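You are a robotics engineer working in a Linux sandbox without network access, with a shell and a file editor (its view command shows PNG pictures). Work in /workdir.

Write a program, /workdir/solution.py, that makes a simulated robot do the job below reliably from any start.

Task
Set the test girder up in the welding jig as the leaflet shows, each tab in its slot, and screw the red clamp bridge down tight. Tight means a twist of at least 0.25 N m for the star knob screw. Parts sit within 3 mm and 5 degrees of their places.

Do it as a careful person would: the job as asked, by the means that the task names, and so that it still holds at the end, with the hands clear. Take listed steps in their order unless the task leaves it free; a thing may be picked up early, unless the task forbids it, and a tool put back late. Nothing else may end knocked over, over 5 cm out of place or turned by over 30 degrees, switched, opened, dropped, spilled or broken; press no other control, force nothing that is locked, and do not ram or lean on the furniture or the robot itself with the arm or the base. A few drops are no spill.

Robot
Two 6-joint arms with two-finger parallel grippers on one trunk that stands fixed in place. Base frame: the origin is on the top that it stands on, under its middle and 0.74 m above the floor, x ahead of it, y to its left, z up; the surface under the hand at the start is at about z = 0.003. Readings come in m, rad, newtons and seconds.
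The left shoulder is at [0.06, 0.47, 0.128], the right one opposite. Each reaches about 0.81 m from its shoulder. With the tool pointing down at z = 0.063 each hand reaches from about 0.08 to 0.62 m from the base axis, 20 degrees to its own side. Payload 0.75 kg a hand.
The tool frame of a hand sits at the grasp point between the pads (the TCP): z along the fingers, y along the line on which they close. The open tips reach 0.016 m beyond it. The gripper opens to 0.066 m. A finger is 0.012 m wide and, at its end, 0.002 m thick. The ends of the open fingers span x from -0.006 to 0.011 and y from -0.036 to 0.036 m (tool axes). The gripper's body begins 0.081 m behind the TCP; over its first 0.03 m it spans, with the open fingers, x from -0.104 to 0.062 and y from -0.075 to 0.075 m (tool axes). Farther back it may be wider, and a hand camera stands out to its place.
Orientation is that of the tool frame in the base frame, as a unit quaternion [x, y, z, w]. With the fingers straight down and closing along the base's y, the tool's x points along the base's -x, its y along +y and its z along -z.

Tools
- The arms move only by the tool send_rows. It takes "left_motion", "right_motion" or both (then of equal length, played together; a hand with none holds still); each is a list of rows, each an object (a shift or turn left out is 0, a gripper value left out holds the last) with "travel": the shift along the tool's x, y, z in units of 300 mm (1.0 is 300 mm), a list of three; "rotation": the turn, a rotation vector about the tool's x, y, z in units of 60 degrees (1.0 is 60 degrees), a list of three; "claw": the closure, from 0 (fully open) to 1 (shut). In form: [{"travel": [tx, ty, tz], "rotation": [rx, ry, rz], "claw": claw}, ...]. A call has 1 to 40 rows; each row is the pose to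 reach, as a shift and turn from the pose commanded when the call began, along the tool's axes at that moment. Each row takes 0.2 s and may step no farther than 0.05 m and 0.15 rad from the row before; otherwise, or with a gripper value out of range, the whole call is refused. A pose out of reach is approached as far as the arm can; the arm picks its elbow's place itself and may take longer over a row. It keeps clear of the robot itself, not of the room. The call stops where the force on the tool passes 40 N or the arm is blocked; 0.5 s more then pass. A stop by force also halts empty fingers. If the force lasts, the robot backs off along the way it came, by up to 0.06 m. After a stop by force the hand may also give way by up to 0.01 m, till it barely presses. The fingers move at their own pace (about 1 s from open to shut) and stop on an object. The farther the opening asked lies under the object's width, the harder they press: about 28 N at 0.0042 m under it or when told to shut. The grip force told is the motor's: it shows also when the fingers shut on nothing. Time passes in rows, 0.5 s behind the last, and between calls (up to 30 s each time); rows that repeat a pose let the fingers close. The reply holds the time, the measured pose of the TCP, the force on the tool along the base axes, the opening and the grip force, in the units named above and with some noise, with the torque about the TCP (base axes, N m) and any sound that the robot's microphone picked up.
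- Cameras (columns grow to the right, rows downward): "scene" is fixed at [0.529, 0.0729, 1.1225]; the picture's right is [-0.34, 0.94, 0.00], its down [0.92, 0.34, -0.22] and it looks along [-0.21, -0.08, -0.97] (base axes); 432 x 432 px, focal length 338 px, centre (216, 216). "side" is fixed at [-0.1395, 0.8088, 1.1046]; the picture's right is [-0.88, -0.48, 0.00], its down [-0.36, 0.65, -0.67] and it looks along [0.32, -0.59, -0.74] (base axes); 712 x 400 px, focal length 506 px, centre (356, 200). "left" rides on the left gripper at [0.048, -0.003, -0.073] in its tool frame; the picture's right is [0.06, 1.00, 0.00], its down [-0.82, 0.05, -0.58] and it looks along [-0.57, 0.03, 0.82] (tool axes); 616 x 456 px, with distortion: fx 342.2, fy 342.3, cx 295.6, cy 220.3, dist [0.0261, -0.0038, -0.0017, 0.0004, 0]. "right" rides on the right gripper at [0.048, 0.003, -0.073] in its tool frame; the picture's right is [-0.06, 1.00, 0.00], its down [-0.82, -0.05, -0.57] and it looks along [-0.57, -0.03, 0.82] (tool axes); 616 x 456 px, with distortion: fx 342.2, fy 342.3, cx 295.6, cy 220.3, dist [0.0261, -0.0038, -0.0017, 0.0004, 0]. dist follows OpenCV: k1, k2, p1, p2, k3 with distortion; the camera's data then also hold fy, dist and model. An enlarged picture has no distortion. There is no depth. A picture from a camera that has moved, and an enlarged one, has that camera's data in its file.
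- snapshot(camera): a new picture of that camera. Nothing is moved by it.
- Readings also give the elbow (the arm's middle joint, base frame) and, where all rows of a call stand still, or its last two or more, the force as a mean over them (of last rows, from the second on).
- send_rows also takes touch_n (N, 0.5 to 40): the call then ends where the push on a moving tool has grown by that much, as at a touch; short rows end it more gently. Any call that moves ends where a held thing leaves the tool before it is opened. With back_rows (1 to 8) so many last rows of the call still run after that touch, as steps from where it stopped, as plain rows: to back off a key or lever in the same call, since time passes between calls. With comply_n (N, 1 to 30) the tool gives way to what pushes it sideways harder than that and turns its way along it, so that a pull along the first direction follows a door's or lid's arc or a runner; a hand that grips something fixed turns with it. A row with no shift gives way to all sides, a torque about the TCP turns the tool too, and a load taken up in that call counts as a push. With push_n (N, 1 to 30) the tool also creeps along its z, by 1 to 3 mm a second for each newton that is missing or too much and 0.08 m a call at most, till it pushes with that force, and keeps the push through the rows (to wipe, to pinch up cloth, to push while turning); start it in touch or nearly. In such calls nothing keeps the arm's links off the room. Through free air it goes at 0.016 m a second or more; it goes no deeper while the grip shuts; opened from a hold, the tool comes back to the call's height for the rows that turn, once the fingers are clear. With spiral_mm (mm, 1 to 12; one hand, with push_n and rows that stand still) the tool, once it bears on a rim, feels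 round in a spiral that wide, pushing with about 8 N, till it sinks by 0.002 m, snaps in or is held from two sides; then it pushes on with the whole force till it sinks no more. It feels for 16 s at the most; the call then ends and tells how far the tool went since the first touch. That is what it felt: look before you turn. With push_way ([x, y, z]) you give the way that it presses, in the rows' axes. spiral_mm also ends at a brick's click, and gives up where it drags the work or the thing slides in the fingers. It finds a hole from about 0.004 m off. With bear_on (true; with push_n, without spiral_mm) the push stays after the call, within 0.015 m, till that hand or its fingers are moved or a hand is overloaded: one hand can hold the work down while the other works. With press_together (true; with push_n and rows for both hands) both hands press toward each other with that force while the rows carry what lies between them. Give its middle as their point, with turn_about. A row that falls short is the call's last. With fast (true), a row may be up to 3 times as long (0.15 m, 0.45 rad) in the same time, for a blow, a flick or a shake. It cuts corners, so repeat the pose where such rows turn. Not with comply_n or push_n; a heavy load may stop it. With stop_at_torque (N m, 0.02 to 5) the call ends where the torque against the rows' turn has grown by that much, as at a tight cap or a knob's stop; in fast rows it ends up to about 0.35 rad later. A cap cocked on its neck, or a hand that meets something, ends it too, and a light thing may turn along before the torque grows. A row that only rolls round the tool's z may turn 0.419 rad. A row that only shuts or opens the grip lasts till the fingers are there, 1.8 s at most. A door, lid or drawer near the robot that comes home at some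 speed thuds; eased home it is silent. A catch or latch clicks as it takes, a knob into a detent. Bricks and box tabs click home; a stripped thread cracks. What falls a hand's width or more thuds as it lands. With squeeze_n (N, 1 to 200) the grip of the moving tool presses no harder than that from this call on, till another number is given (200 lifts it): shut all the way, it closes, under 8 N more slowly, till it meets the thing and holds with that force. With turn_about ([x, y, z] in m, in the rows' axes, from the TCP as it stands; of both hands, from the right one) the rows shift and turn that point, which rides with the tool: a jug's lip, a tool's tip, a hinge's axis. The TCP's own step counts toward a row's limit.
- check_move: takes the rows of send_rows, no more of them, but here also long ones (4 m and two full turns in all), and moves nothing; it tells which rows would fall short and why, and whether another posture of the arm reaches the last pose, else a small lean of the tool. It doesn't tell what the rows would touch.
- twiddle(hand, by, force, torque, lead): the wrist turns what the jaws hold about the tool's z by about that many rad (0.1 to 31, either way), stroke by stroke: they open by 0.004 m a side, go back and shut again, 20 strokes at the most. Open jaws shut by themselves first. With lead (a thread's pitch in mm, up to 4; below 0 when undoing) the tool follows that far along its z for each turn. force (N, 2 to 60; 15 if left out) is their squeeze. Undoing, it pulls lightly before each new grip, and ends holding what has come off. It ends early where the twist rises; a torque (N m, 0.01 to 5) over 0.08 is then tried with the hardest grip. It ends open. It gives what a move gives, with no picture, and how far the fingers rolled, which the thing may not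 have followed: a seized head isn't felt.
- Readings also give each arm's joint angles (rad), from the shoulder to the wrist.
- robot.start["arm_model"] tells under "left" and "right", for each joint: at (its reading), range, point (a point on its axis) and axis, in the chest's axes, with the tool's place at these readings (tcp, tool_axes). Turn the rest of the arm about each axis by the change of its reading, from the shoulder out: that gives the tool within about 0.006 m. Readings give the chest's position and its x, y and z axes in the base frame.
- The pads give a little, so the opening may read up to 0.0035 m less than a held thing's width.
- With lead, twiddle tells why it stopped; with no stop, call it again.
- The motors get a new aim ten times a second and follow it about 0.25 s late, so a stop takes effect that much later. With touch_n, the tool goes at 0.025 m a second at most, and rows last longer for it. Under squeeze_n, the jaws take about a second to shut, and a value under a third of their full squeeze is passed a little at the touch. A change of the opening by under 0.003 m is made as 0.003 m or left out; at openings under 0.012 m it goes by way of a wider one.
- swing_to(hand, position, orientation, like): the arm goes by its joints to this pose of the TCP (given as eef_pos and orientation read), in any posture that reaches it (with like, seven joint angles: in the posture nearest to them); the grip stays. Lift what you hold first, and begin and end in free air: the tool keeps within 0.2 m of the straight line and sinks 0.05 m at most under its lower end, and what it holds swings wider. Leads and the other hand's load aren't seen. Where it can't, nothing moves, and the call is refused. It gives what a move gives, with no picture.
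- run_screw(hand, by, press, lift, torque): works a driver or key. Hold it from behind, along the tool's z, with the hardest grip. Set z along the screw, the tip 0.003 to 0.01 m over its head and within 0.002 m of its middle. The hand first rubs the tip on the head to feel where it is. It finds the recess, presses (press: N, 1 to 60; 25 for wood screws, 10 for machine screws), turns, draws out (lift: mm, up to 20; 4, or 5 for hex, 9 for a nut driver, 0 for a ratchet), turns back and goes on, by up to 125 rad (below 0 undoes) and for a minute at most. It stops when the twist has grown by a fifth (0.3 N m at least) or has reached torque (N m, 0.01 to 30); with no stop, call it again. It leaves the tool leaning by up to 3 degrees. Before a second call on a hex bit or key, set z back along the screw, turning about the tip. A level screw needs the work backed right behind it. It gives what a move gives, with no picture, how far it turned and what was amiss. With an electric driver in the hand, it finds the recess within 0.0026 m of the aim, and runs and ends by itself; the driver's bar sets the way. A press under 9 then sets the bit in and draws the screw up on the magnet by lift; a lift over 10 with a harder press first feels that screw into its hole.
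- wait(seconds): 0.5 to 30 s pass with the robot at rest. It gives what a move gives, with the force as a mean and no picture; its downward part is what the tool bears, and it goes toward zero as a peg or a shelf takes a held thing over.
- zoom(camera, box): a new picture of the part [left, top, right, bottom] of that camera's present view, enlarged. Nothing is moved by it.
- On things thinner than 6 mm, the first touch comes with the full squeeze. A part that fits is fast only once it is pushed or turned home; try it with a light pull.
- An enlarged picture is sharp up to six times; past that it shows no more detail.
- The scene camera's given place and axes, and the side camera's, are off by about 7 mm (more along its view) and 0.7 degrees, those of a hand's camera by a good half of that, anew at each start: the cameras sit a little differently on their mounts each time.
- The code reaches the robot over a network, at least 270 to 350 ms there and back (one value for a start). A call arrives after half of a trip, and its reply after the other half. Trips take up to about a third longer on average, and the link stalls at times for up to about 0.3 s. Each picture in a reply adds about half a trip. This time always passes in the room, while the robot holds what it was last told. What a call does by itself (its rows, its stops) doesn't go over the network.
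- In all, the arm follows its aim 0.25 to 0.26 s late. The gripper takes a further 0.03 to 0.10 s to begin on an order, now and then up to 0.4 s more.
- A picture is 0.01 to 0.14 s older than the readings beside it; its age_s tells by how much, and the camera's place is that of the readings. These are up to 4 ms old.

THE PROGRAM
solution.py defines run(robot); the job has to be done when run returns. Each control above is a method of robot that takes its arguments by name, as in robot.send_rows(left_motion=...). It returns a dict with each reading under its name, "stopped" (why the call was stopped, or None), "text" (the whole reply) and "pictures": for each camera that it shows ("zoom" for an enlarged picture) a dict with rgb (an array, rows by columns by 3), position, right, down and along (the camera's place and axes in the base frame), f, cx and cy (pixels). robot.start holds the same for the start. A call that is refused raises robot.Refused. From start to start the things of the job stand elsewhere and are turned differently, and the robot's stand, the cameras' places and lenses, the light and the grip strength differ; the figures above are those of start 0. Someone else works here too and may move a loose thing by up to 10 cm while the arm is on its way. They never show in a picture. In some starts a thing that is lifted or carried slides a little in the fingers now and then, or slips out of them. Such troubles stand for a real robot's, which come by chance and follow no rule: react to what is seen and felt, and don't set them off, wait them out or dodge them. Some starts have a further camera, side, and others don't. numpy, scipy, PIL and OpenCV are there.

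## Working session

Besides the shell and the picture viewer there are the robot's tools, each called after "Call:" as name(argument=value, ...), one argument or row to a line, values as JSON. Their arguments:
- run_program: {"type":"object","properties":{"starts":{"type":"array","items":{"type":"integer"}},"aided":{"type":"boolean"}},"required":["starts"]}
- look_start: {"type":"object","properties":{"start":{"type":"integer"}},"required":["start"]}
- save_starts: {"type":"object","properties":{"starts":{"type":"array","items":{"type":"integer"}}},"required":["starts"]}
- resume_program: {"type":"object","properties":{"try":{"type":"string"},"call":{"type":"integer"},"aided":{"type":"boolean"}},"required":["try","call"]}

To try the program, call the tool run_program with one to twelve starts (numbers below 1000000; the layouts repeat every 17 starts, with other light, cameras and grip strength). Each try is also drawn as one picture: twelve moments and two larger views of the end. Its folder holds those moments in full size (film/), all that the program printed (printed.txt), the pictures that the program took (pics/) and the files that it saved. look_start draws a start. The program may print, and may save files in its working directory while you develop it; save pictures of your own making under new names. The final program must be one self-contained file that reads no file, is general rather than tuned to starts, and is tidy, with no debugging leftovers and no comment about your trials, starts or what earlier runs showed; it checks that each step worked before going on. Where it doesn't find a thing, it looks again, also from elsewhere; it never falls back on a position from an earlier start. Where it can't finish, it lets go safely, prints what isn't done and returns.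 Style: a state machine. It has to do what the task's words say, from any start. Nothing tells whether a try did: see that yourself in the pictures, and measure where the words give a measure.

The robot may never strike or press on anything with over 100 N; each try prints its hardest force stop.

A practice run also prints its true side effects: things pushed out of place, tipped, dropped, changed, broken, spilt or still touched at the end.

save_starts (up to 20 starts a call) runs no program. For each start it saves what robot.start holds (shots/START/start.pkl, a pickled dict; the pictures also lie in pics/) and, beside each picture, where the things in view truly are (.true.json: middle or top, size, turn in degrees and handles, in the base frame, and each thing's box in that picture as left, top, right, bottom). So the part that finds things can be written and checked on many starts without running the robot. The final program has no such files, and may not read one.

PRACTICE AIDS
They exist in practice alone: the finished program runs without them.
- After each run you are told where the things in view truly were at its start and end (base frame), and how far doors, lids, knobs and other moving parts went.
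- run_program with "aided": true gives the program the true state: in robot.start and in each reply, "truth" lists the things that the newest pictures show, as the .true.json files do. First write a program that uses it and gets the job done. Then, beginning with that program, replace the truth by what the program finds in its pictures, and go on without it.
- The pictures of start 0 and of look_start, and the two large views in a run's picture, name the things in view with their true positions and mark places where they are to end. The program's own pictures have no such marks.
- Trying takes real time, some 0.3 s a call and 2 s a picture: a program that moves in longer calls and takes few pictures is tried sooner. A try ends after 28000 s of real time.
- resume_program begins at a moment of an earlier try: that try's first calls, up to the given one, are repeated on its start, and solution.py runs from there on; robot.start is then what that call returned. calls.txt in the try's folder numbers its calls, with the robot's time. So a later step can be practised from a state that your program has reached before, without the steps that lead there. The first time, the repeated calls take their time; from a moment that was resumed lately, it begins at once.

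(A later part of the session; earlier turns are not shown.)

Call:
run_program(
  starts=[3],
  aided=true,
)

```text
start 3: the program ran to its end; ended at 50 s after 34 calls; force stops 0; side effects: none; picture: runs/004_start3/film.png
truly, at the start (base frame, m): dark bottom flange middle [0.226, 0.385, 0.023], turned -90.0 degrees; bright top flange middle [0.316, 0.385, 0.023], turned -90.0 degrees; long web plate middle [0.385, 0.385, 0.04], turned -90.0 degrees; narrow stiffener middle [0.452, 0.497, 0.037], turned -90.0 degrees; narrow stiffener middle [0.452, 0.452, 0.037], turned -90.0 degrees; narrow stiffener middle [0.452, 0.407, 0.037], turned -90.0 degrees; narrow stiffener middle [0.452, 0.362, 0.037], turned -90.0 degrees; girder end plate middle [0.452, 0.317, 0.037], turned -90.0 degrees; girder end plate middle [0.452, 0.272, 0.037], turned -90.0 degrees; yellow stop disc middle [0.035, -0.136, 0.017], turned -95.0 degrees; yellow stop disc middle [0.44, -0.055, 0.017], turned -67.0 degrees; yellow stop disc middle [0.352, -0.138, 0.017], turned -109.0 degrees; yellow stop disc middle [0.417, 0.135, 0.017], turned 50.0 degrees; yellow stop disc middle [0.17, -0.075, 0.017], turned 42.0 degrees; yellow stop disc middle [0.471, -0.437, 0.017], turned 117.0 degrees; brass earth stud middle [0.452, -0.199, 0.058], turned -90.0 degrees
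truly, at the end (base frame, m): dark bottom flange middle [0.226, 0.385, 0.023], turned -90.0 degrees; bright top flange middle [0.316, 0.385, 0.023], turned -90.0 degrees; long web plate middle [0.385, 0.385, 0.04], turned -90.0 degrees; narrow stiffener middle [0.452, 0.497, 0.037], turned -90.0 degrees; narrow stiffener middle [0.452, 0.452, 0.037], turned -90.0 degrees; narrow stiffener middle [0.452, 0.407, 0.037], turned -90.0 degrees; narrow stiffener middle [0.452, 0.362, 0.037], turned -90.0 degrees; girder end plate middle [0.452, 0.317, 0.037], turned -90.0 degrees; girder end plate middle [0.452, 0.272, 0.037], turned -90.0 degrees; yellow stop disc middle [0.035, -0.136, 0.017], turned -95.0 degrees; yellow stop disc middle [0.44, -0.055, 0.017], turned -67.0 degrees; yellow stop disc middle [0.352, -0.138, 0.017], turned -109.0 degrees; yellow stop disc middle [0.417, 0.135, 0.017], turned 50.0 degrees; yellow stop disc middle [0.17, -0.075, 0.017], turned 42.0 degrees; yellow stop disc middle [0.471, -0.437, 0.017], turned 117.0 degrees; brass earth stud middle [0.452, -0.199, 0.058], turned -90.0 degrees
snap real 1.0 ['dark bottom flange', 'bright top flange', 'long web plate', 'narrow stiffener', 'narrow stiffener', 'narrow stiffener', 'narrow stiffener', 'girder end plate', 'girder end plate', 'yellow stop disc', 'yellow stop disc', 'yellow stop disc', 'yellow stop disc', 'yellow stop disc', 'yellow stop disc', 'brass earth stud']
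move right 7 real 1.1 t 37.0 err [-1.5 -0.7  1.6] [-0.34 -0.34 -0.11] [-8.5, -5.7, -4.4] None []
snap real 1.6 ['dark bottom flange', 'bright top flange', 'long web plate', 'narrow stiffener', 'narrow stiffener', 'narrow stiffener', 'narrow stiffener', 'girder end plate', 'girder end plate', 'yellow stop disc', 'yellow stop disc', 'yellow stop disc', 'yellow stop disc', 'yellow stop disc', 'yellow stop disc', 'brass earth stud']
move right 5 real 1.1 t 39.4 err [ 0.8 -4.7 -0.7] [-0.35 -0.48 -0.08] [-10.1, -7.8, -4.1] None []
snap real 1.1 ['dark bottom flange', 'bright top flange', 'long web plate', 'narrow stiffener', 'narrow stiffener', 'narrow stiffener', 'narrow stiffener', 'girder end plate', 'girder end plate', 'yellow stop disc', 'yellow stop disc', 'yellow stop disc', 'yellow stop disc', 'yellow stop disc', 'yellow stop disc', 'brass earth stud']
move right 9 real 1.5 t 42.5 err [ 3.1  1.4 -1.3] [-0.44 -0.4  -0.17] [5.0, 7.3, 1.6] None []
snap real 1.6 ['dark bottom flange', 'bright top flange', 'long web plate', 'narrow stiffener', 'narrow stiffener', 'narrow stiffener', 'narrow stiffener', 'girder end plate', 'girder end plate', 'yellow stop disc', 'yellow stop disc', 'yellow stop disc', 'yellow stop disc', 'yellow stop disc', 'yellow stop disc', 'brass earth stud']
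move right 10 real 1.6 t 46.0 err [ 0.7 -4.7 -2.8] [-0.82 -0.87 -0.51] [-1.3, -8.4, 0.0] None []
snap real 1.2 ['dark bottom flange', 'bright top flange', 'long web plate', 'narrow stiffener', 'narrow stiffener', 'narrow stiffener', 'narrow stiffener', 'girder end plate', 'girder end plate', 'yellow stop disc', 'yellow stop disc', 'yellow stop disc', 'yellow stop disc', 'yellow stop disc', 'yellow stop disc', 'brass earth stud']
move right 12 real 1.6 t 49.8 err [-3.8 -0.5  2.6] [-0.23  0.11  0.46] [-8.3, -1.4, -1.2] None []
snap real 1.3 ['dark bottom flange', 'bright top flange', 'long web plate', 'narrow stiffener', 'narrow stiffener', 'narrow stiffener', 'narrow stiffener', 'girder end plate', 'girder end plate', 'yellow stop disc', 'yellow stop disc', 'yellow stop disc', 'yellow stop disc', 'yellow stop disc', 'yellow stop disc', 'brass earth stud']
```

```bash
cd /workdir; d=$(ls -d runs/* | tail -1); ls $d $d/pics | head -30; cut -c1-330 $d/printed.txt; head -5 $d/calls.txt | cut -c1-300
```

```text
runs/004_start3:
calls.txt
film
film.png
log.pkl
pics
printed.txt
solution.py

runs/004_start3/pics:
000_left.json
000_left.png
000_right.json
000_right.png
000_scene.json
000_scene.png
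000_side.json
000_side.png
002_left.json
002_left.png
004_left.json
004_left.png
007_left.json
007_left.png
010_left.json
010_left.png
012_left.json
012_left.png
015_left.json
015_left.png
/workdir/runs/004_start3 ['.link', 'solution.py', 'printed.txt', 'pics'] 3.13.15 (main, Aug  5 2026, 12:25:43) [GCC 15.3.0] True
move left 10 real 1.5 t 2.7 err [-2.6  0.5  1.2] [0.69 0.11 0.  ] [-6.7, 12.0, -4.2] None []
time: 2.7
left_eef_pos: [0.2874, 0.0855, 0.2012]
left_orientation: [0.0, 1.0, 0.006, -0.001]
left_ft_force: [-6.7, 12.0, -4.2]
left_torque: [0.24, 0.24, -0.03]
left_gripper_width: 0.0661
left_grasp_force: 0.2
left_joint angles: [1.038, 0.312, 0.0, 1.241, -0.003, 1.6, 1.038]
left_elbow: [0.1353, 0.342, 0.395]
right_eef_pos: [0.3962, -0.4698, 0.2044]
right_orientation: [-0.002, 1.0, -0.002, -0.005]
right_ft_force: [2.1, -0.9, 1.7]
right_torque: [0.06, 0.27, 0.06]
right_gripper_width: 0.0661
right_grasp_force: 0.1
right_joint angles: [0.002, -0.066, 0.0, 1.73, -0.003, 1.491, -0.002]
right_elbow: [0.099, -0.47, 0.4311]
left joints allow a turn about the tool's z of: [4.014, -1.92]
chest position: [-0.0, -0.0, 0.1278]
chest axes: [[1.0, 0.0, 0.0], [0.0, 1.0, 0.0], [0.0, 0.0, 1.0]]
snap real 1.3 ['dark bottom flange', 'bright top flange', 'long web plate', 'narrow stiffener', 'narrow stiffener', 'narrow stiffener', 'narrow stiffener', 'girder end plate', 'girder end plate', 'yellow stop disc', 'yellow stop disc', 'yellow stop disc', 'yellow stop disc', 'yellow stop disc', 'yellow stop disc', 'brass earth s
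taken ['stopped', 'text', 'taken', 'truth', 'pictures']
move left 4 real 0.8 t 4.8 err [  1.6  -1.4 -11.1] [1.95 0.57 0.11] [8.1, -13.1, 1.1] None []
snap real 1.1 ['dark bottom flange', 'bright top flange', 'long web plate', 'narrow stiffener', 'narrow stiffener', 'narrow stiffener', 'narrow stiffener', 'girder end plate', 'girder end plate', 'yellow stop disc', 'yellow stop disc', 'yellow stop disc', 'yellow stop disc', 'yellow stop disc', 'yellow stop disc', 'brass earth s
move left 5 real 1.3 t 7.2 err [  1.2  -0.1 -11.8] [1.48 0.63 0.21] [5.3, -13.5, 0.3] None []
snap real 1.5 ['dark bottom flange', 'bright top flange', 'long web plate', 'narrow stiffener', 'narrow stiffener', 'narrow stiffener', 'narrow stiffener', 'girder end plate', 'girder end plate', 'yellow stop disc', 'yellow stop disc', 'yellow stop disc', 'yellow stop disc', 'yellow stop disc', 'yellow stop disc', 'brass earth s
move left 15 real 1.9 t 11.6 err [-1.1 -0.3  1.5] [ 0.08 -0.41 -0.16] [-7.1, 8.9, -3.4] None []
snap real 1.3 ['dark bottom flange', 'bright top flange', 'long web plate', 'narrow stiffener', 'narrow stiffener', 'narrow stiffener', 'narrow stiffener', 'girder end plate', 'girder end plate', 'yellow stop disc', 'yellow stop disc', 'yellow stop disc', 'yellow stop disc', 'yellow stop disc', 'yellow stop disc', 'brass earth s
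move left 8 real 1.5 t 14.5 err [-0.7  4.   0. ] [0.26 0.02 0.08] [-5.9, 11.5, -2.6] None []
snap real 1.3 ['dark bottom flange', 'bright top flange', 'long web plate', 'narrow stiffener', 'narrow stiffener', 'narrow stiffener', 'narrow stiffener', 'girder end plate', 'girder end plate', 'yellow stop disc', 'yellow stop disc', 'yellow stop disc', 'yellow stop disc', 'yellow stop disc', 'yellow stop disc', 'brass earth s
move left 12 real 1.8 t 18.3 err [0.3 0.7 0.4] [-0.23  0.11  0.  ] [7.6, -5.3, 1.6] None []
snap real 1.5 ['dark bottom flange', 'bright top flange', 'long web plate', 'narrow stiffener', 'narrow stiffener', 'narrow stiffener', 'narrow stiffener', 'girder end plate', 'girder end plate', 'yellow stop disc', 'yellow stop disc', 'yellow stop disc', 'yellow stop disc', 'yellow stop disc', 'yellow stop disc', 'brass earth s
move left 4 real 0.8 t 20.5 err [ 0.4 -2.8  1.9] [-0.57 -0.57 -0.11] [0.5, 1.3, 5.2] None []
snap real 1.0 ['dark bottom flange', 'bright top flange', 'long web plate', 'narrow stiffener', 'narrow stiffener', 'narrow stiffener', 'narrow stiffener', 'girder end plate', 'girder end plate', 'yellow stop disc', 'yellow stop disc', 'yellow stop disc', 'yellow stop disc', 'yellow stop disc', 'yellow stop disc', 'brass earth s
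move left 5 real 0.9 t 22.8 err [-1.7 -0.9  0. ] [-0.46 -0.11  0.  ] [-8.0, 1.7, -3.6] None []
snap real 1.1 ['dark bottom flange', 'bright top flange', 'long web plate', 'narrow stiffener', 'narrow stiffener', 'narrow stiffener', 'narrow stiffener', 'girder end plate', 'girder end plate', 'yellow stop disc', 'yellow stop disc', 'yellow stop disc', 'yellow stop disc', 'yellow stop disc', 'yellow stop disc', 'brass earth s
move left 5 real 1.4 t 25.2 err [-3.2  1.4 -1.6] [-0.46  0.    0.11] [-9.4, 1.8, -4.7] None []
snap real 1.5 ['dark bottom flange', 'bright top flange', 'long web plate', 'narrow stiffener', 'narrow stiffener', 'narrow stiffener', 'narrow stiffener', 'girder end plate', 'girder end plate', 'yellow stop disc', 'yellow stop disc', 'yellow stop disc', 'yellow stop disc', 'yellow stop disc', 'yellow stop disc', 'brass earth s
move left 5 real 0.9 t 27.5 err [0.1 2.9 0.3] [-0.32 -0.19  0.17] [-9.5, 5.0, -2.6] None []
snap real 1.1 ['dark bottom flange', 'bright top flange', 'long web plate', 'narrow stiffener', 'narrow stiffener', 'narrow stiffener', 'narrow stiffener', 'girder end plate', 'girder end plate', 'yellow stop disc', 'yellow stop disc', 'yellow stop disc', 'yellow stop disc', 'yellow stop disc', 'yellow stop disc', 'brass earth s
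move left 15 real 2.0 t 31.9 err [-2.3 -5.1 -9.8] [-0.59  1.77  0.24] [-4.4, -1.3, -2.6] None []
snap real 1.4 ['dark bottom flange', 'bright top flange', 'long web plate', 'narrow stiffener', 'narrow stiffener', 'narrow stiffener', 'narrow stiffener', 'girder end plate', 'girder end plate', 'yellow stop disc', 'yellow stop disc', 'yellow stop disc', 'yellow stop disc', 'yellow stop disc', 'yellow stop disc', 'brass earth s
move left 5 real 1.0 t 34.2 err [ 0.  -3.9 -7.9] [-0.75  1.28  0.19] [10.8, 1.0, 1.4] None []
snap real 1.0 ['dark bottom flange', 'bright top flange', 'long web plate', 'narrow stiffener', 'narrow stiffener', 'narrow stiffener', 'narrow stiffener', 'girder end plate', 'girder end plate', 'yellow stop disc', 'yellow stop disc', 'yellow stop disc', 'yellow stop disc', 'yellow stop disc', 'yellow stop disc', 'brass earth s
move right 7 real 1.1 t 37.0 err [-1.5 -0.7  1.6] [-0.34 -0.34 -0.11] [-8.5, -5.7, -4.4] None []
snap real 1.6 ['dark bottom flange', 'bright top flange', 'long web plate', 'narrow stiffener', 'narrow stiffener', 'narrow stiffener', 'narrow stiffener', 'girder end plate', 'girder end plate', 'yellow stop disc', 'yellow stop disc', 'yellow stop disc', 'yellow stop disc', 'yellow stop disc', 'yellow stop disc', 'brass earth s
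move right 5 real 1.1 t 39.4 err [ 0.8 -4.7 -0.7] [-0.35 -0.48 -0.08] [-10.1, -7.8, -4.1] None []
snap real 1.1 ['dark bottom flange', 'bright top flange', 'long web plate', 'narrow stiffener', 'narrow stiffener', 'narrow stiffener', 'narrow stiffener', 'girder end plate', 'girder end plate', 'yellow stop disc', 'yellow stop disc', 'yellow stop disc', 'yellow stop disc', 'yellow stop disc', 'yellow stop disc', 'brass earth s
move right 9 real 1.5 t 42.5 err [ 3.1  1.4 -1.3] [-0.44 -0.4  -0.17] [5.0, 7.3, 1.6] None []
snap real 1.6 ['dark bottom flange', 'bright top flange', 'long web plate', 'narrow stiffener', 'narrow stiffener', 'narrow stiffener', 'narrow stiffener', 'girder end plate', 'girder end plate', 'yellow stop disc', 'yellow stop disc', 'yellow stop disc', 'yellow stop disc', 'yellow stop disc', 'yellow stop disc', 'brass earth s
move right 10 real 1.6 t 46.0 err [ 0.7 -4.7 -2.8] [-0.82 -0.87 -0.51] [-1.3, -8.4, 0.0] None []
snap real 1.2 ['dark bottom flange', 'bright top flange', 'long web plate', 'narrow stiffener', 'narrow stiffener', 'narrow stiffener', 'narrow stiffener', 'girder end plate', 'girder end plate', 'yellow stop disc', 'yellow stop disc', 'yellow stop disc', 'yellow stop disc', 'yellow stop disc', 'yellow stop disc', 'brass earth s
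move right 12 real 1.6 t 49.8 err [-3.8 -0.5  2.6] [-0.23  0.11  0.46] [-8.3, -1.4, -1.2] None []
snap real 1.3 ['dark bottom flange', 'bright top flange', 'long web plate', 'narrow stiffener', 'narrow stiffener', 'narrow stiffener', 'narrow stiffener', 'girder end plate', 'girder end plate', 'yellow stop disc', 'yellow stop disc', 'yellow stop disc', 'yellow stop disc', 'yellow stop disc', 'yellow stop disc', 'brass earth s
1 2.7 s send_rows
2 3.0 s snapshot
3 4.8 s send_rows
4 5.2 s snapshot
5 7.2 s send_rows
```

```bash
cd /workdir; cat > dev/mont.py <<'EOF'
import cv2,sys,glob,numpy as np,os
def mont(ims,out,cols=2,w=None,labels=None):
    if w: ims=[cv2.resize(i,(w,int(i.shape[0]*w/i.shape[1])),interpolation=cv2.INTER_AREA if w<i.shape[1] else cv2.INTER_CUBIC) for i in ims]
    H=max(i.shape[0] for i in ims); W=max(i.shape[1] for i in ims)
    rows=(len(ims)+cols-1)//cols
    o=np.zeros((H*rows,W*cols,3),np.uint8)
    for k,i in enumerate(ims):
        y,x=k//cols*H,k%cols*W
        o[y:y+i.shape[0],x:x+i.shape[1]]=i
        if labels: cv2.putText(o,labels[k],(x+3,y+H-6),0,0.5,(0,255,255),1)
    cv2.imwrite(out,o)
if __name__=='__main__':
    out,cols,w=sys.argv[1],int(sys.argv[2]),int(sys.argv[3])
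    fs=sys.argv[4:]
    mont([cv2.imread(f) for f in fs],out,cols,w or None,[os.path.basename(f)[:-4] for f in fs])
EOF
d=runs/004_start3; python3 dev/mont.py dev/a.png 2 0 $(ls $d/pics/*left.png | sed -n 2,7p); python3 dev/mont.py dev/b.png 2 0 $(ls $d/pics/*left.png | sed -n 8,13p);  python3 dev/mont.py dev/c.png 2 0 $(ls $d/pics/*right.png | sed -n 2,7p)
```

```text
(no output)
```

View /workdir/dev/a.png

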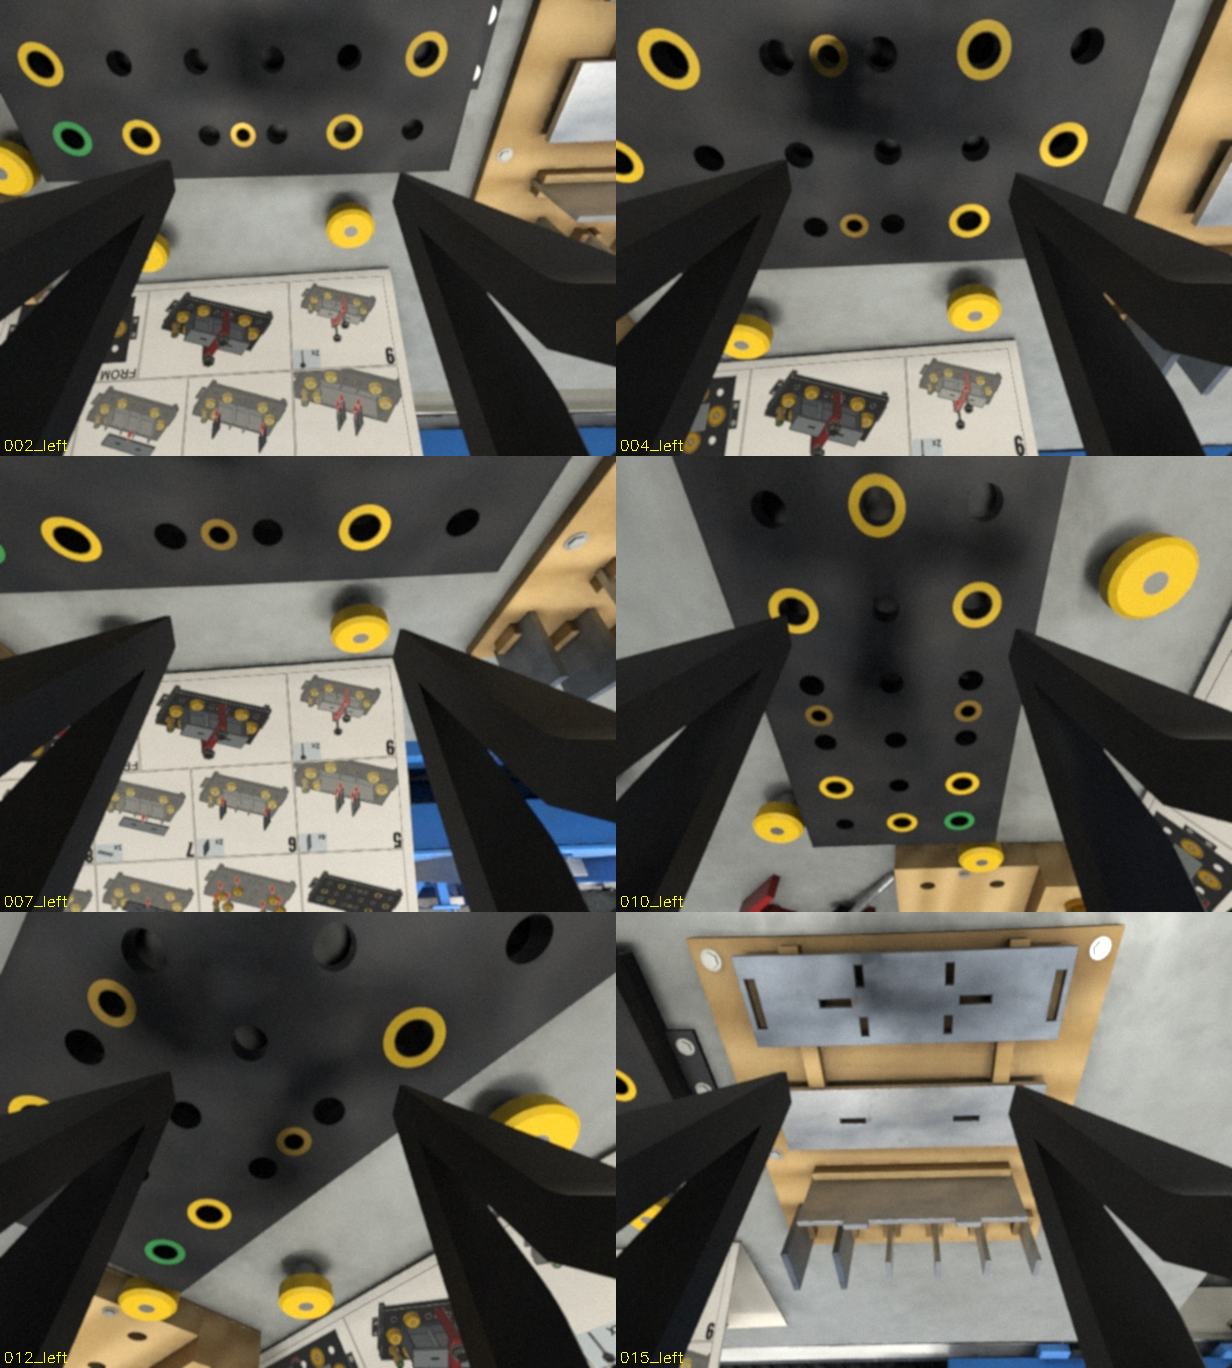

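View /workdir/dev/b.png

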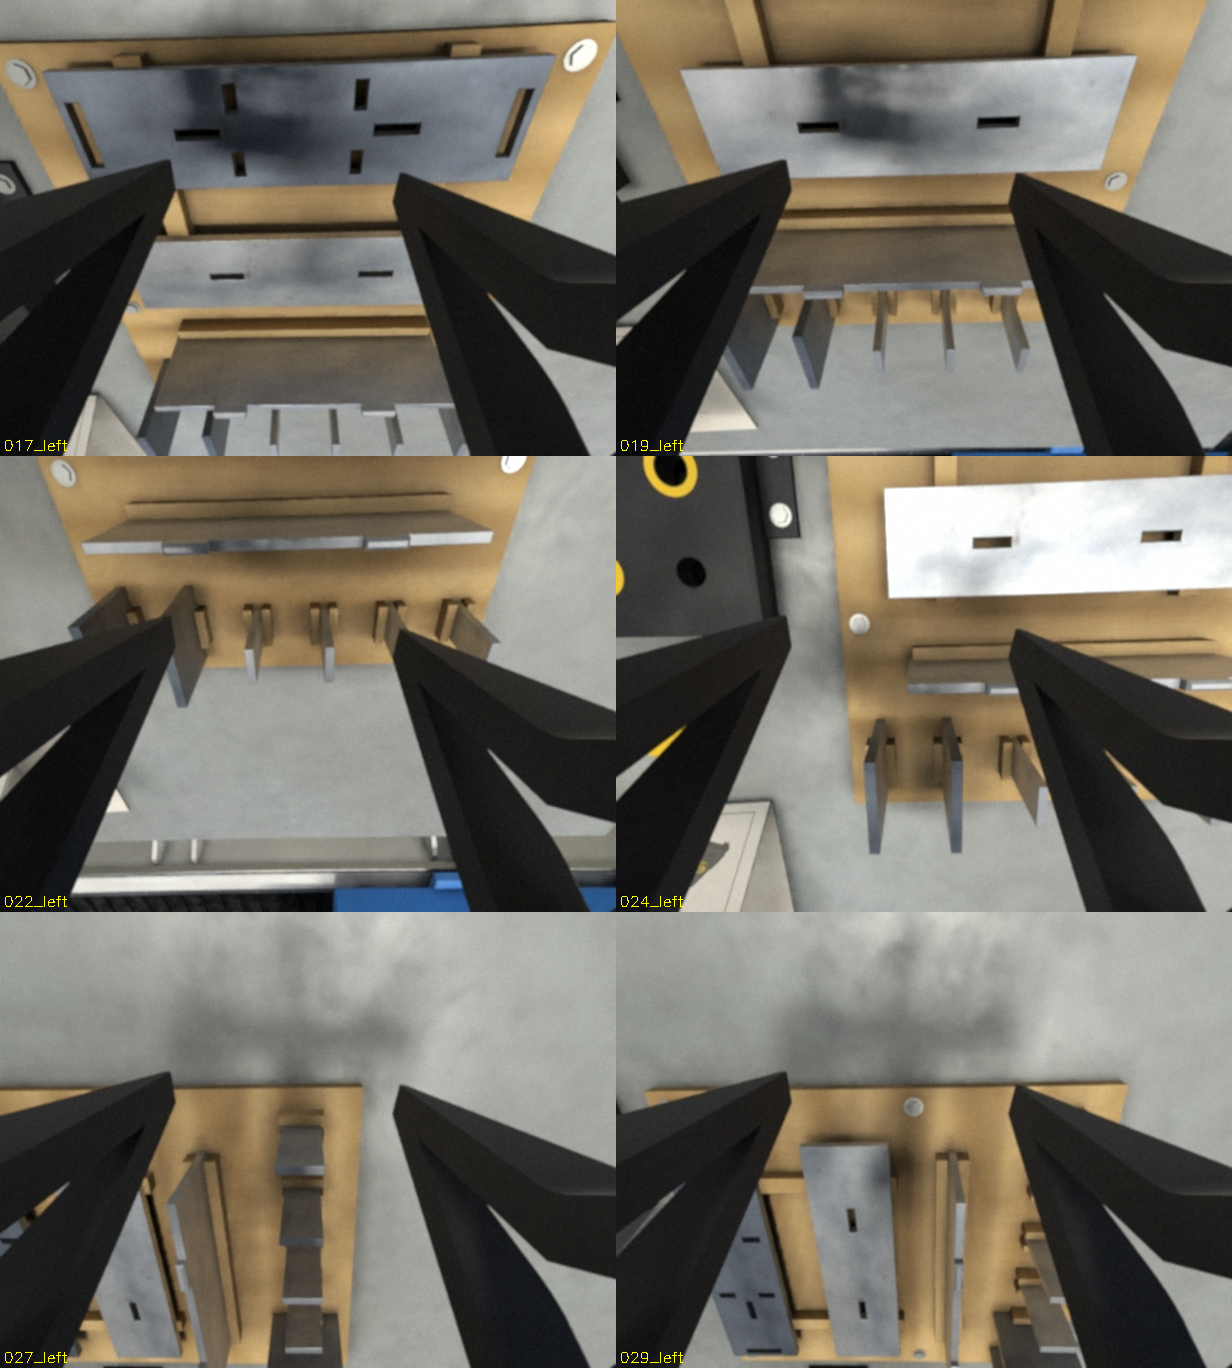

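View /workdir/dev/c.png

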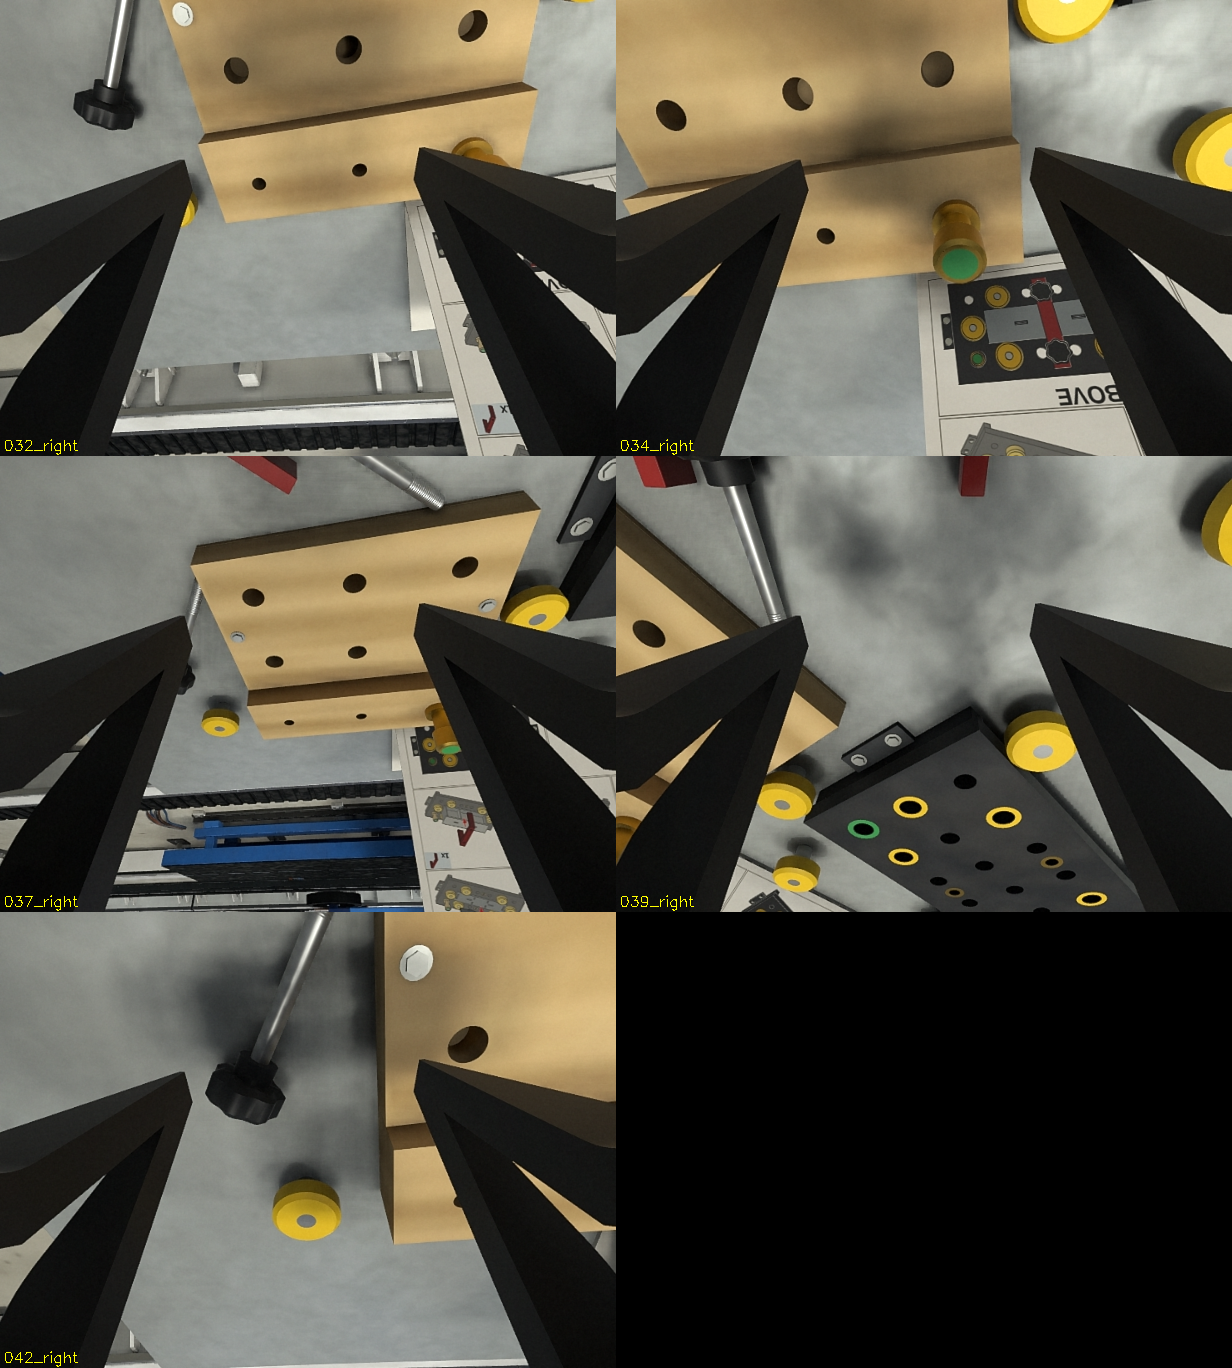

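```bash
cd /workdir; cat > dev/t1.py <<'EOF'
import pickle,numpy as np
from scipy.spatial.transform import Rotation as Rot
from scipy.optimize import least_squares
np.set_printoptions(precision=4,suppress=True,linewidth=150)
L=pickle.load(open('runs/004_start3/log.pkl','rb'))
def Rx(a): return Rot.from_euler('x',a).as_matrix()
def Ry(a): return Rot.from_euler('y',a).as_matrix()
def Rz(a): return Rot.from_euler('z',a).as_matrix()
for s in (3,1):
  d=pickle.load(open(f'shots/{s}/start.pkl','rb'))
  m=d['arm_model']['right']; print(np.array(m['at'])); print(np.array(m['point'])); print(np.array(m['axis'])); print(m['tcp'],m['tool_axes'])
def fk_model(m,q,chest):
    T=np.eye(4)
    for a,p,ax,x in zip(m['at'],m['point'],m['axis'],q):
        ax=np.array(ax); 
        if not ax.any(): continue
        R=Rot.from_rotvec(ax/np.linalg.norm(ax)*(x-a)).as_matrix()
        A=np.eye(4);A[:3,:3]=R;A[:3,3]=p-R@p
        T=T@A
    return T[:3,:3]@m['tcp']+T[:3,3]+chest
d=pickle.load(open('shots/3/start.pkl','rb'))
for e in L:
    if e[0]=='move':
        h=e[1];r=e[3]
        print(h,r[h+'_joint angles'],(fk_model(d['arm_model'][h],r[h+'_joint angles'],np.array(r['chest position']))-r[h+'_eef_pos'])*1e3,r['chest position'])
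EOF
python3 dev/t1.py
```

```text
[ 0.0014 -0.0667  0.      1.7286 -0.001   1.4907 -0.0035]
[[ 0.06   -0.47   -0.048 ]
 [ 0.06   -0.47    0.    ]
 [ 0.06   -0.47    0.    ]
 [ 0.0994 -0.4699  0.3033]
 [ 0.2986 -0.4697  0.2852]
 [ 0.3982 -0.4695  0.2761]
 [ 0.397  -0.4696  0.1713]]
[[ 0.      0.      1.    ]
 [-0.0014  1.      0.    ]
 [ 0.      0.      0.    ]
 [-0.0014  1.      0.    ]
 [ 0.9959  0.0014 -0.0909]
 [-0.0015  1.     -0.0011]
 [-0.0109 -0.0011 -0.9999]]
[0.3961, -0.4697, 0.0763] [[-0.9999, -0.0042, 0.0102], [-0.0042, 1.0, -0.001], [-0.0102, -0.0011, -0.9999]]
[ 0.0005 -0.0665  0.      1.7288 -0.0019  1.4905 -0.0016]
[[ 0.06   -0.47   -0.048 ]
 [ 0.06   -0.47    0.    ]
 [ 0.06   -0.47    0.    ]
 [ 0.0995 -0.47    0.3033]
 [ 0.2987 -0.4699  0.2851]
 [ 0.3982 -0.4698  0.2759]
 [ 0.3971 -0.47    0.1712]]
[[ 0.      0.      1.    ]
 [-0.0005  1.      0.    ]
 [ 0.      0.      0.    ]
 [-0.0005  1.      0.    ]
 [ 0.9958  0.0005 -0.0914]
 [-0.0007  1.     -0.0019]
 [-0.0113 -0.0019 -0.9999]]
[0.3961, -0.4702, 0.0762] [[-0.9999, -0.0014, 0.0105], [-0.0014, 1.0, -0.0019], [-0.0105, -0.0019, -0.9999]]
left [1.038, 0.312, 0.0, 1.241, -0.003, 1.6, 1.038] [-0.0858  0.2878 -0.5091] [-0.0, -0.0, 0.1278]
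left [1.112, 0.295, 0.0, 1.475, -0.005, 1.407, 1.114] [ 0.274   0.2882 -0.3153] [-0.0, -0.0, 0.1278]
left [1.206, 0.243, 0.0, 1.614, -0.44, 1.187, 1.351] [ 0.3062  0.21   -0.0576] [-0.0, -0.0, 0.1278]
left [0.955, 0.155, 0.0, 1.7, -0.007, 1.285, -0.618] [-0.5553 -0.1316 -0.3114] [-0.0, -0.0, 0.1278]
left [1.03, 0.353, 0.0, 1.522, -0.003, 1.274, 0.248] [-0.0152  0.3671 -0.8467] [-0.0, -0.0, 0.1278]
left [0.48, -0.588, 0.0, 2.26, 0.003, 1.471, 0.48] [0.232  0.0806 0.0097] [-0.0, -0.0, 0.1278]
left [0.497, -0.517, 0.0, 2.487, 0.005, 1.157, 0.492] [-0.1812 -0.1125 -0.1882] [-0.0, -0.0, 0.1278]
left [0.328, -0.248, 0.0, 2.206, 0.007, 1.178, 0.326] [ 0.2373 -0.0105  0.2466] [-0.0, -0.0, 0.1278]
left [0.241, -0.014, 0.0, 1.822, 0.007, 1.333, 0.239] [-0.0875 -0.5272  0.003 ] [-0.0, -0.0, 0.1278]
left [0.445, 0.202, 0.0, 1.644, 0.152, 1.606, 0.428] [-0.0158  0.535  -0.0181] [-0.0, -0.0, 0.1278]
left [-0.106, 0.175, 0.0, 1.688, -0.175, 1.297, -1.628] [-0.1343  0.1375 -0.6467] [-0.0, -0.0, 0.1278]
left [-0.143, -0.11, 0.0, 2.033, -0.175, 1.223, -1.653] [ 0.1259  0.0567 -0.1021] [-0.0, -0.0, 0.1278]
right [0.492, 0.007, 0.0, 1.653, -0.005, 1.482, 0.494] [-0.3027  0.0817 -0.6635] [-0.0, -0.0, 0.1278]
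right [0.62, 0.368, 0.0, 1.372, 0.091, 1.541, 0.609] [ 0.008   0.2576 -0.4946] [-0.0, -0.0, 0.1278]
right [1.091, -0.534, 0.0, 2.257, -0.25, 1.309, 1.141] [-0.0792 -0.1793 -0.4321] [-0.0, -0.0, 0.1278]
right [1.255, -0.176, 0.0, 2.149, -0.021, 1.18, 0.223] [-0.0504 -0.3167 -0.7332] [-0.0, -0.0, 0.1278]
right [0.168, -0.096, 0.0, 2.115, -0.003, 1.126, 0.161] [ 0.0054  0.2048 -0.2169] [-0.0, -0.0, 0.1278]
```

```bash
mkdir -p /workdir/src; cd /workdir; cat > src/a_geom.py <<'EOF'
import math

import cv2
import numpy as np
from scipy.spatial.transform import Rotation

MM = 1e-3
DEG = math.pi / 180
X, Y, Z = np.eye(3)
HANDS = ("left", "right")


# ---------------------------------------------------------------- poses

def rot(vector):
    return cv2.Rodrigues(np.asarray(vector, float))[0]


def rotvec(matrix):
    return Rotation.from_matrix(matrix).as_rotvec()


def pose(place=(0, 0, 0), turn=None):
    out = np.eye(4)
    out[:3, 3] = place
    if turn is not None:
        out[:3, :3] = turn
    return out


def yawed(place, yaw):
    return pose(place, rot(Z * yaw))


def inv(t):
    return pose(-t[:3, :3].T @ t[:3, 3], t[:3, :3].T)


def apply(t, points):
    return np.asarray(points) @ t[:3, :3].T + t[:3, 3]


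def shifted(t, shift):
    return pose(t[:3, 3] + shift, t[:3, :3])


def nudged(t, step, pivot=None):
    """The pose turned by step[3:] about the pivot (its origin by default) and shifted by step[:3]."""
    pivot = t[:3, 3] if pivot is None else pivot
    turn = rot(step[3:])
    return pose(pivot + step[:3] + turn @ (t[:3, 3] - pivot), turn @ t[:3, :3])


def gap(a, b):
    """The step that nudges pose a to pose b."""
    return np.r_[b[:3, 3] - a[:3, 3], rotvec(b[:3, :3] @ a[:3, :3].T)]


def blend(a, b, share):
    return nudged(a, gap(a, b) * share)


def norm(v):
    return float(np.linalg.norm(v))


def unit(v):
    return np.asarray(v, float) / max(norm(v), 1e-12)


def units(v):
    return v / np.maximum(np.linalg.norm(v, axis=-1, keepdims=True), 1e-12)


def angle(a, b):
    return math.atan2(norm(np.cross(a, b)), float(np.dot(a, b)))


def turn_between(a, b):
    axis = np.cross(a, b)
    if norm(axis) < 1e-9 and np.dot(a, b) < 0:
        axis = np.cross(a, X if abs(unit(a)[0]) < 0.9 else Y)
    return rot(unit(axis) * angle(a, b))


def axes_from(y, z):
    z = unit(z)
    x = unit(np.cross(y, z))
    return np.column_stack([x, np.cross(z, x), z])


def wrap(a):
    return (a + math.pi) % (2 * math.pi) - math.pi


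# ---------------------------------------------------------------- arm kinematics

class Chain:
    """The six joints of one arm: waist, shoulder, elbow, forearm roll, wrist pitch, wrist roll."""

    def __init__(self, model, chest):
        live = [i for i, axis in enumerate(model["axis"]) if any(axis)]
        points = np.array(model["point"])[live] + chest
        self.live = live
        self.range = np.array(model["range"])[live]
        self.mirror = np.where([1, 0, 0, 1, 0, 1], np.sign(model["axis"][0][2]), 1.0)
        self.shoulder = points[1]
        upper = points[2] - points[1]
        self.upper = norm(upper)
        self.crook = angle(upper, Z) * np.sign(upper @ np.cross(model["axis"][1], Z)) - model["at"][1]
        self.fore = norm(points[4] - points[2])
        self.hand = norm(np.array(model["tcp"]) + chest - points[4])

    def joints(self, reading):
        return np.array(reading)[self.live] * self.mirror

    def frames(self, q):
        """The tool's pose, and a point and the axis of each joint."""
        waist = rot(Z * q[0])
        elbow = self.shoulder + waist @ rot(Y * (q[1] + self.crook)) @ Z * self.upper
        fore = waist @ rot(Y * (q[1] + q[2]))
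        wrist = elbow + fore[:, 2] * self.fore
        rolled = fore @ rot(Z * q[3])
        tool = rolled @ rot(Y * q[4]) @ rot(Z * q[5])
        points = np.array([self.shoulder, self.shoulder, elbow, wrist, wrist, wrist])
        axes = np.array([Z, waist[:, 1], waist[:, 1], fore[:, 2], rolled[:, 1], tool[:, 2]])
        return pose(wrist + tool[:, 2] * self.hand, tool), points, axes

    def forward(self, q):
        return self.frames(q)[0]

    def jacobian(self, q):
        tool, points, axes = self.frames(q)
        return np.vstack([np.cross(axes, tool[:3, 3] - points).T, axes.T])

    def inverse(self, tool, near=None):
        """The joints for a tool pose, elbow up and wrist as in `near`; None where it is out of reach."""
        arm = tool[:3, 3] - tool[:3, 2] * self.hand - self.shoulder
        out, reach = math.hypot(arm[0], arm[1]), norm(arm)
        bend = (reach ** 2 - self.upper ** 2 - self.fore ** 2) / (2 * self.upper * self.fore)
        if abs(bend) >= 1:
            return None
        bend = math.acos(bend)
        lean = math.atan2(out, arm[2]) - math.atan2(self.fore * math.sin(bend), self.upper + self.fore * math.cos(bend))
        waist = math.atan2(arm[1], arm[0])
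        w = (rot(Z * waist) @ rot(Y * (lean + bend))).T @ tool[:3, :3]
        pitch = math.atan2(math.hypot(w[0, 2], w[1, 2]), w[2, 2])
        roll, spin = math.atan2(w[1, 2], w[0, 2]), math.atan2(w[2, 1], -w[2, 0])
        arm_joints = [waist, lean - self.crook, bend + self.crook]
        plain = np.array(arm_joints + [roll, pitch, spin])
        flipped = np.array(arm_joints + [wrap(roll + math.pi), -pitch, wrap(spin + math.pi)])
        if near is None or norm(plain - near) <= norm(flipped - near):
            return plain
        return flipped

    def margin(self, q):
        return float(min((q - self.range[:, 0]).min(), (self.range[:, 1] - q).min()))


def read_pose(reply, hand):
    return pose(reply[hand + "_eef_pos"], Rotation.from_quat(reply[hand + "_orientation"]).as_matrix())
EOF
cat > dev/t2.py <<'EOF'
import pickle,sys; sys.path.insert(0,'src')
from a_geom import *
np.set_printoptions(precision=4,suppress=True,linewidth=170)
L=pickle.load(open('runs/004_start3/log.pkl','rb'))
d=pickle.load(open('shots/3/start.pkl','rb'))
C={h:Chain(d['arm_model'][h],np.array(d['chest position'])) for h in HANDS}
for c in C.values(): print(c.upper,c.crook,c.fore,c.hand,c.shoulder,c.mirror)
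for e in L:
    if e[0]=='move':
        h=e[1];r=e[3];c=C[h]
        q=c.joints(r[h+'_joint angles']); T=read_pose(r,h)
        qc=c.inverse(pose(*e[2]))
        tau=c.jacobian(q).T@np.r_[r[h+'_ft_force'],r[h+'_torque']]
        print(h[0],((c.inverse(T)-q)*1e3).round(1),'cmd-q',((qc-q)*1e3).round(0),'tau',tau.round(2))
EOF
python3 dev/t2.py
```

```text
0.3059150862576084 0.1958406670050195 0.30003603116959127 0.1997061090703036 [0.06   0.47   0.1278] [-1.  1.  1. -1.  1. -1.]
0.30584842651221866 0.1958513884985963 0.3000357312054683 0.1998111358258093 [ 0.06   -0.47    0.1278] [1. 1. 1. 1. 1. 1.]
l [-0.7  0.9 -2.8  1.4  1.9 -0.6] cmd-q [  6.  -1.   4.  -3. -14.   6.] tau [ 0.12  1.2   4.25 -0.02  3.06  0.03]
l [-1.3 -0.3 -0.4  1.1  0.2 -2.3] cmd-q [ -0. -37.  16.  -5. -14.   2.] tau [ 0.57  0.05 -3.93  0.21 -2.7   0.04]
l [-0.4 -1.   1.4 -0.3 -1.7 -0.7] cmd-q [ -3. -30.   4.   1.  -4.  -1.] tau [-0.94  0.34 -3.63  0.29 -2.51 -0.  ]
l [ 1.4 -0.4 -0.4 -0.1 -0.6  0. ] cmd-q [ 7.  4. -1. -7. -1.  5.] tau [-0.24  1.01  3.91 -0.09  1.98 -0.  ]
l [ 0.1 -2.   0.4 -0.9 -1.8  1.5] cmd-q [ -2.   8. -15.  -3.  -0.   1.] tau [0.39 1.59 4.54 0.1  2.64 0.  ]
l [ 0.8 -1.8  1.3 -1.5 -1.   1.2] cmd-q [-8. -1.  2.  3. -2. -8.] tau [-0.18 -0.13 -2.91 -0.14 -2.16 -0.03]
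l [ 0.6  0.9 -1.   0.6  1.2 -0.7] cmd-q [9. 8. 1. 5. 5. 4.] tau [ 0.19 -0.59 -1.04  0.31  0.38  0.06]
l [ 0.2  0.3  0.8 -0.5  0.   1.1] cmd-q [ 0.  8. -6.  7.  4. -2.] tau [-0.25  0.71  3.25 -0.1   1.33 -0.02]
l [ 2.2 -1.   1.4 -1.  -1.7  0.1] cmd-q [ -4.  10. -17.   7.   8.  -6.] tau [-0.17  1.04  3.66 -0.01  1.61 -0.01]
l [-1.   1.3 -1.5 -0.5  1.  -1.6] cmd-q [-10.   9. -11.   1.   7.  -9.] tau [-0.17  0.44  3.16  0.36  1.55  0.  ]
l [ 0.3 -0.6 -1.3 -1.9  1.3 -0.5] cmd-q [  9. -20.  -7.   5.  -7.   9.] tau [-0.12  1.34  2.34 -0.21  1.21 -0.01]
l [ 0.5 -0.6  0.4 -1.5  0.1  0.3] cmd-q [  7. -23.  -2.   9.  -0.   7.] tau [-0.4  -0.09 -3.36 -0.02 -1.86 -0.07]
r [ 1.1 -1.  -1.3 -3.2 -0.5  1.8] cmd-q [-4.  6. -5.  5. -2. -6.] tau [-0.36  0.77  3.55 -0.18  1.96 -0.01]
r [-0.8 -0.8 -0.7  0.4  1.3  3.3] cmd-q [  4.   9. -17.  11.  11.   6.] tau [ 0.    1.28  3.91 -0.3   2.06  0.  ]
r [ 0.  -0.4 -1.4 -0.4  0.4  3.6] cmd-q [  1. -14.   2.  10.   6.  -2.] tau [ 0.3  -0.25 -2.94 -0.29 -2.12 -0.02]
r [-0.2 -1.2 -1.8  0.6  0.6  1.4] cmd-q [ -6.   3. -16.  21.   2. -21.] tau [-0.44  0.4   2.96 -0.27  1.98  0.01]
r [-0.  -0.6 -0.4 -1.   0.3  0.7] cmd-q [ -3.  14.  -7.   3. -10.   4.] tau [ 0.04  0.88  3.41 -0.08  1.99 -0.04]
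```

```bash
cd /workdir; cat > solution.py <<'EOF'
import sys,pickle,time
sys.path.insert(0,'/workdir/src')
from a_geom import *
LOG=[]
DOWN=np.diag([-1.,1,-1])
def ori(yaw=0,pitch=0,roll=0):
    return rot(Z*yaw*DEG)@DOWN@rot(Y*pitch*DEG)@rot(X*roll*DEG)
def run(robot):
    s=robot.start
    C={h:Chain(s['arm_model'][h],np.array(s['chest position'])) for h in HANDS}
    cmd={h:read_pose(s,h) for h in HANDS}
    def send(h,poses,tag,**kw):
        T0=cmd[h]; rows=[]
        for T in poses:
            D=inv(T0)@T
            rows.append(dict(travel=list(D[:3,3]/0.3),rotation=list(rotvec(D[:3,:3])/(np.pi/3))))
        r=robot.send_rows(**{h+'_motion':rows},**kw)
        cmd[h]=poses[-1]
        LOG.append((tag,h,cmd[h],r))
        return r
    def move(h,T):
        g=gap(cmd[h],T); n=int(max(norm(g[:3])/0.03,norm(g[3:])/0.12))+1
        return send(h,[blend(cmd[h],T,min(i/n,1)) for i in range(1,n+2)],'move')
    def snap(h):
        LOG.append(('snap',h,cmd[h],robot.snapshot(camera=h)))
    h='left'
    T=pose([0.25,0.085,0.12],ori(-60)); move(h,T)
    q0=C[h].inverse(T)
    amp=np.array([1,1.5,1,1,1,1])*0.004
    seq=list(range(0,11))+list(range(9,-11,-1))+list(range(-9,11))+list(range(9,-1,-1))
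    for i,k in enumerate(seq):
        send(h,[C[h].forward(q0+amp*k*np.array([1,-1,1,1,-1,1]))],'step')
        if i%4==2: snap(h)
    for i in range(3): LOG.append(('wait',h,cmd[h],robot.wait(seconds=3)))
    rng=np.random.default_rng(0)
    for h,y0 in (('left',0.085),('right',0.085)):
        n=0
        while n<26:
            R=ori(rng.uniform(-150,150),rng.uniform(-35,45),rng.uniform(-25,25))
            look=np.array([0.29,y0,0.02])+rng.uniform(-1,1,3)*[0.03,0.08,0]
            p=look-R@unit([-0.35,0,0.94])*rng.uniform(0.17,0.3)-R@[0.048,0,-0.073]
            T=pose(p,R); q=C[h].inverse(T)
            if q is None or C[h].margin(q)<0.2 or p[2]<0.11 or abs(q[3])>1.3 or q[4]<0.3 or q[2]<0.6: continue
            if apply(T,[-0.104,0,-0.09])[0]>0.45 or min(apply(T,[[-0.104,0,-0.09],[0.07,0,-0.08]])[:,2])<0.1: continue
            qa=C[h].inverse(cmd[h]); m=int(np.abs(q-qa).max()/0.09)+2
            poses=[C[h].forward(qa+(q-qa)*min(i/m,1)) for i in range(1,m+2)]
            if m>38 or min(P[2,3] for P in poses)<0.1: continue
            try: send(h,poses,'cal')
            except robot.Refused as e: continue
            snap(h); n+=1
        if h=='left': move(h,shifted(cmd[h],[0,0,0.05])); move(h,pose([0.3,0.45,0.25],cmd[h][:3,:3]))
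    pickle.dump(LOG,open('log.pkl','wb'))
EOF
```

```text
(no output)
```

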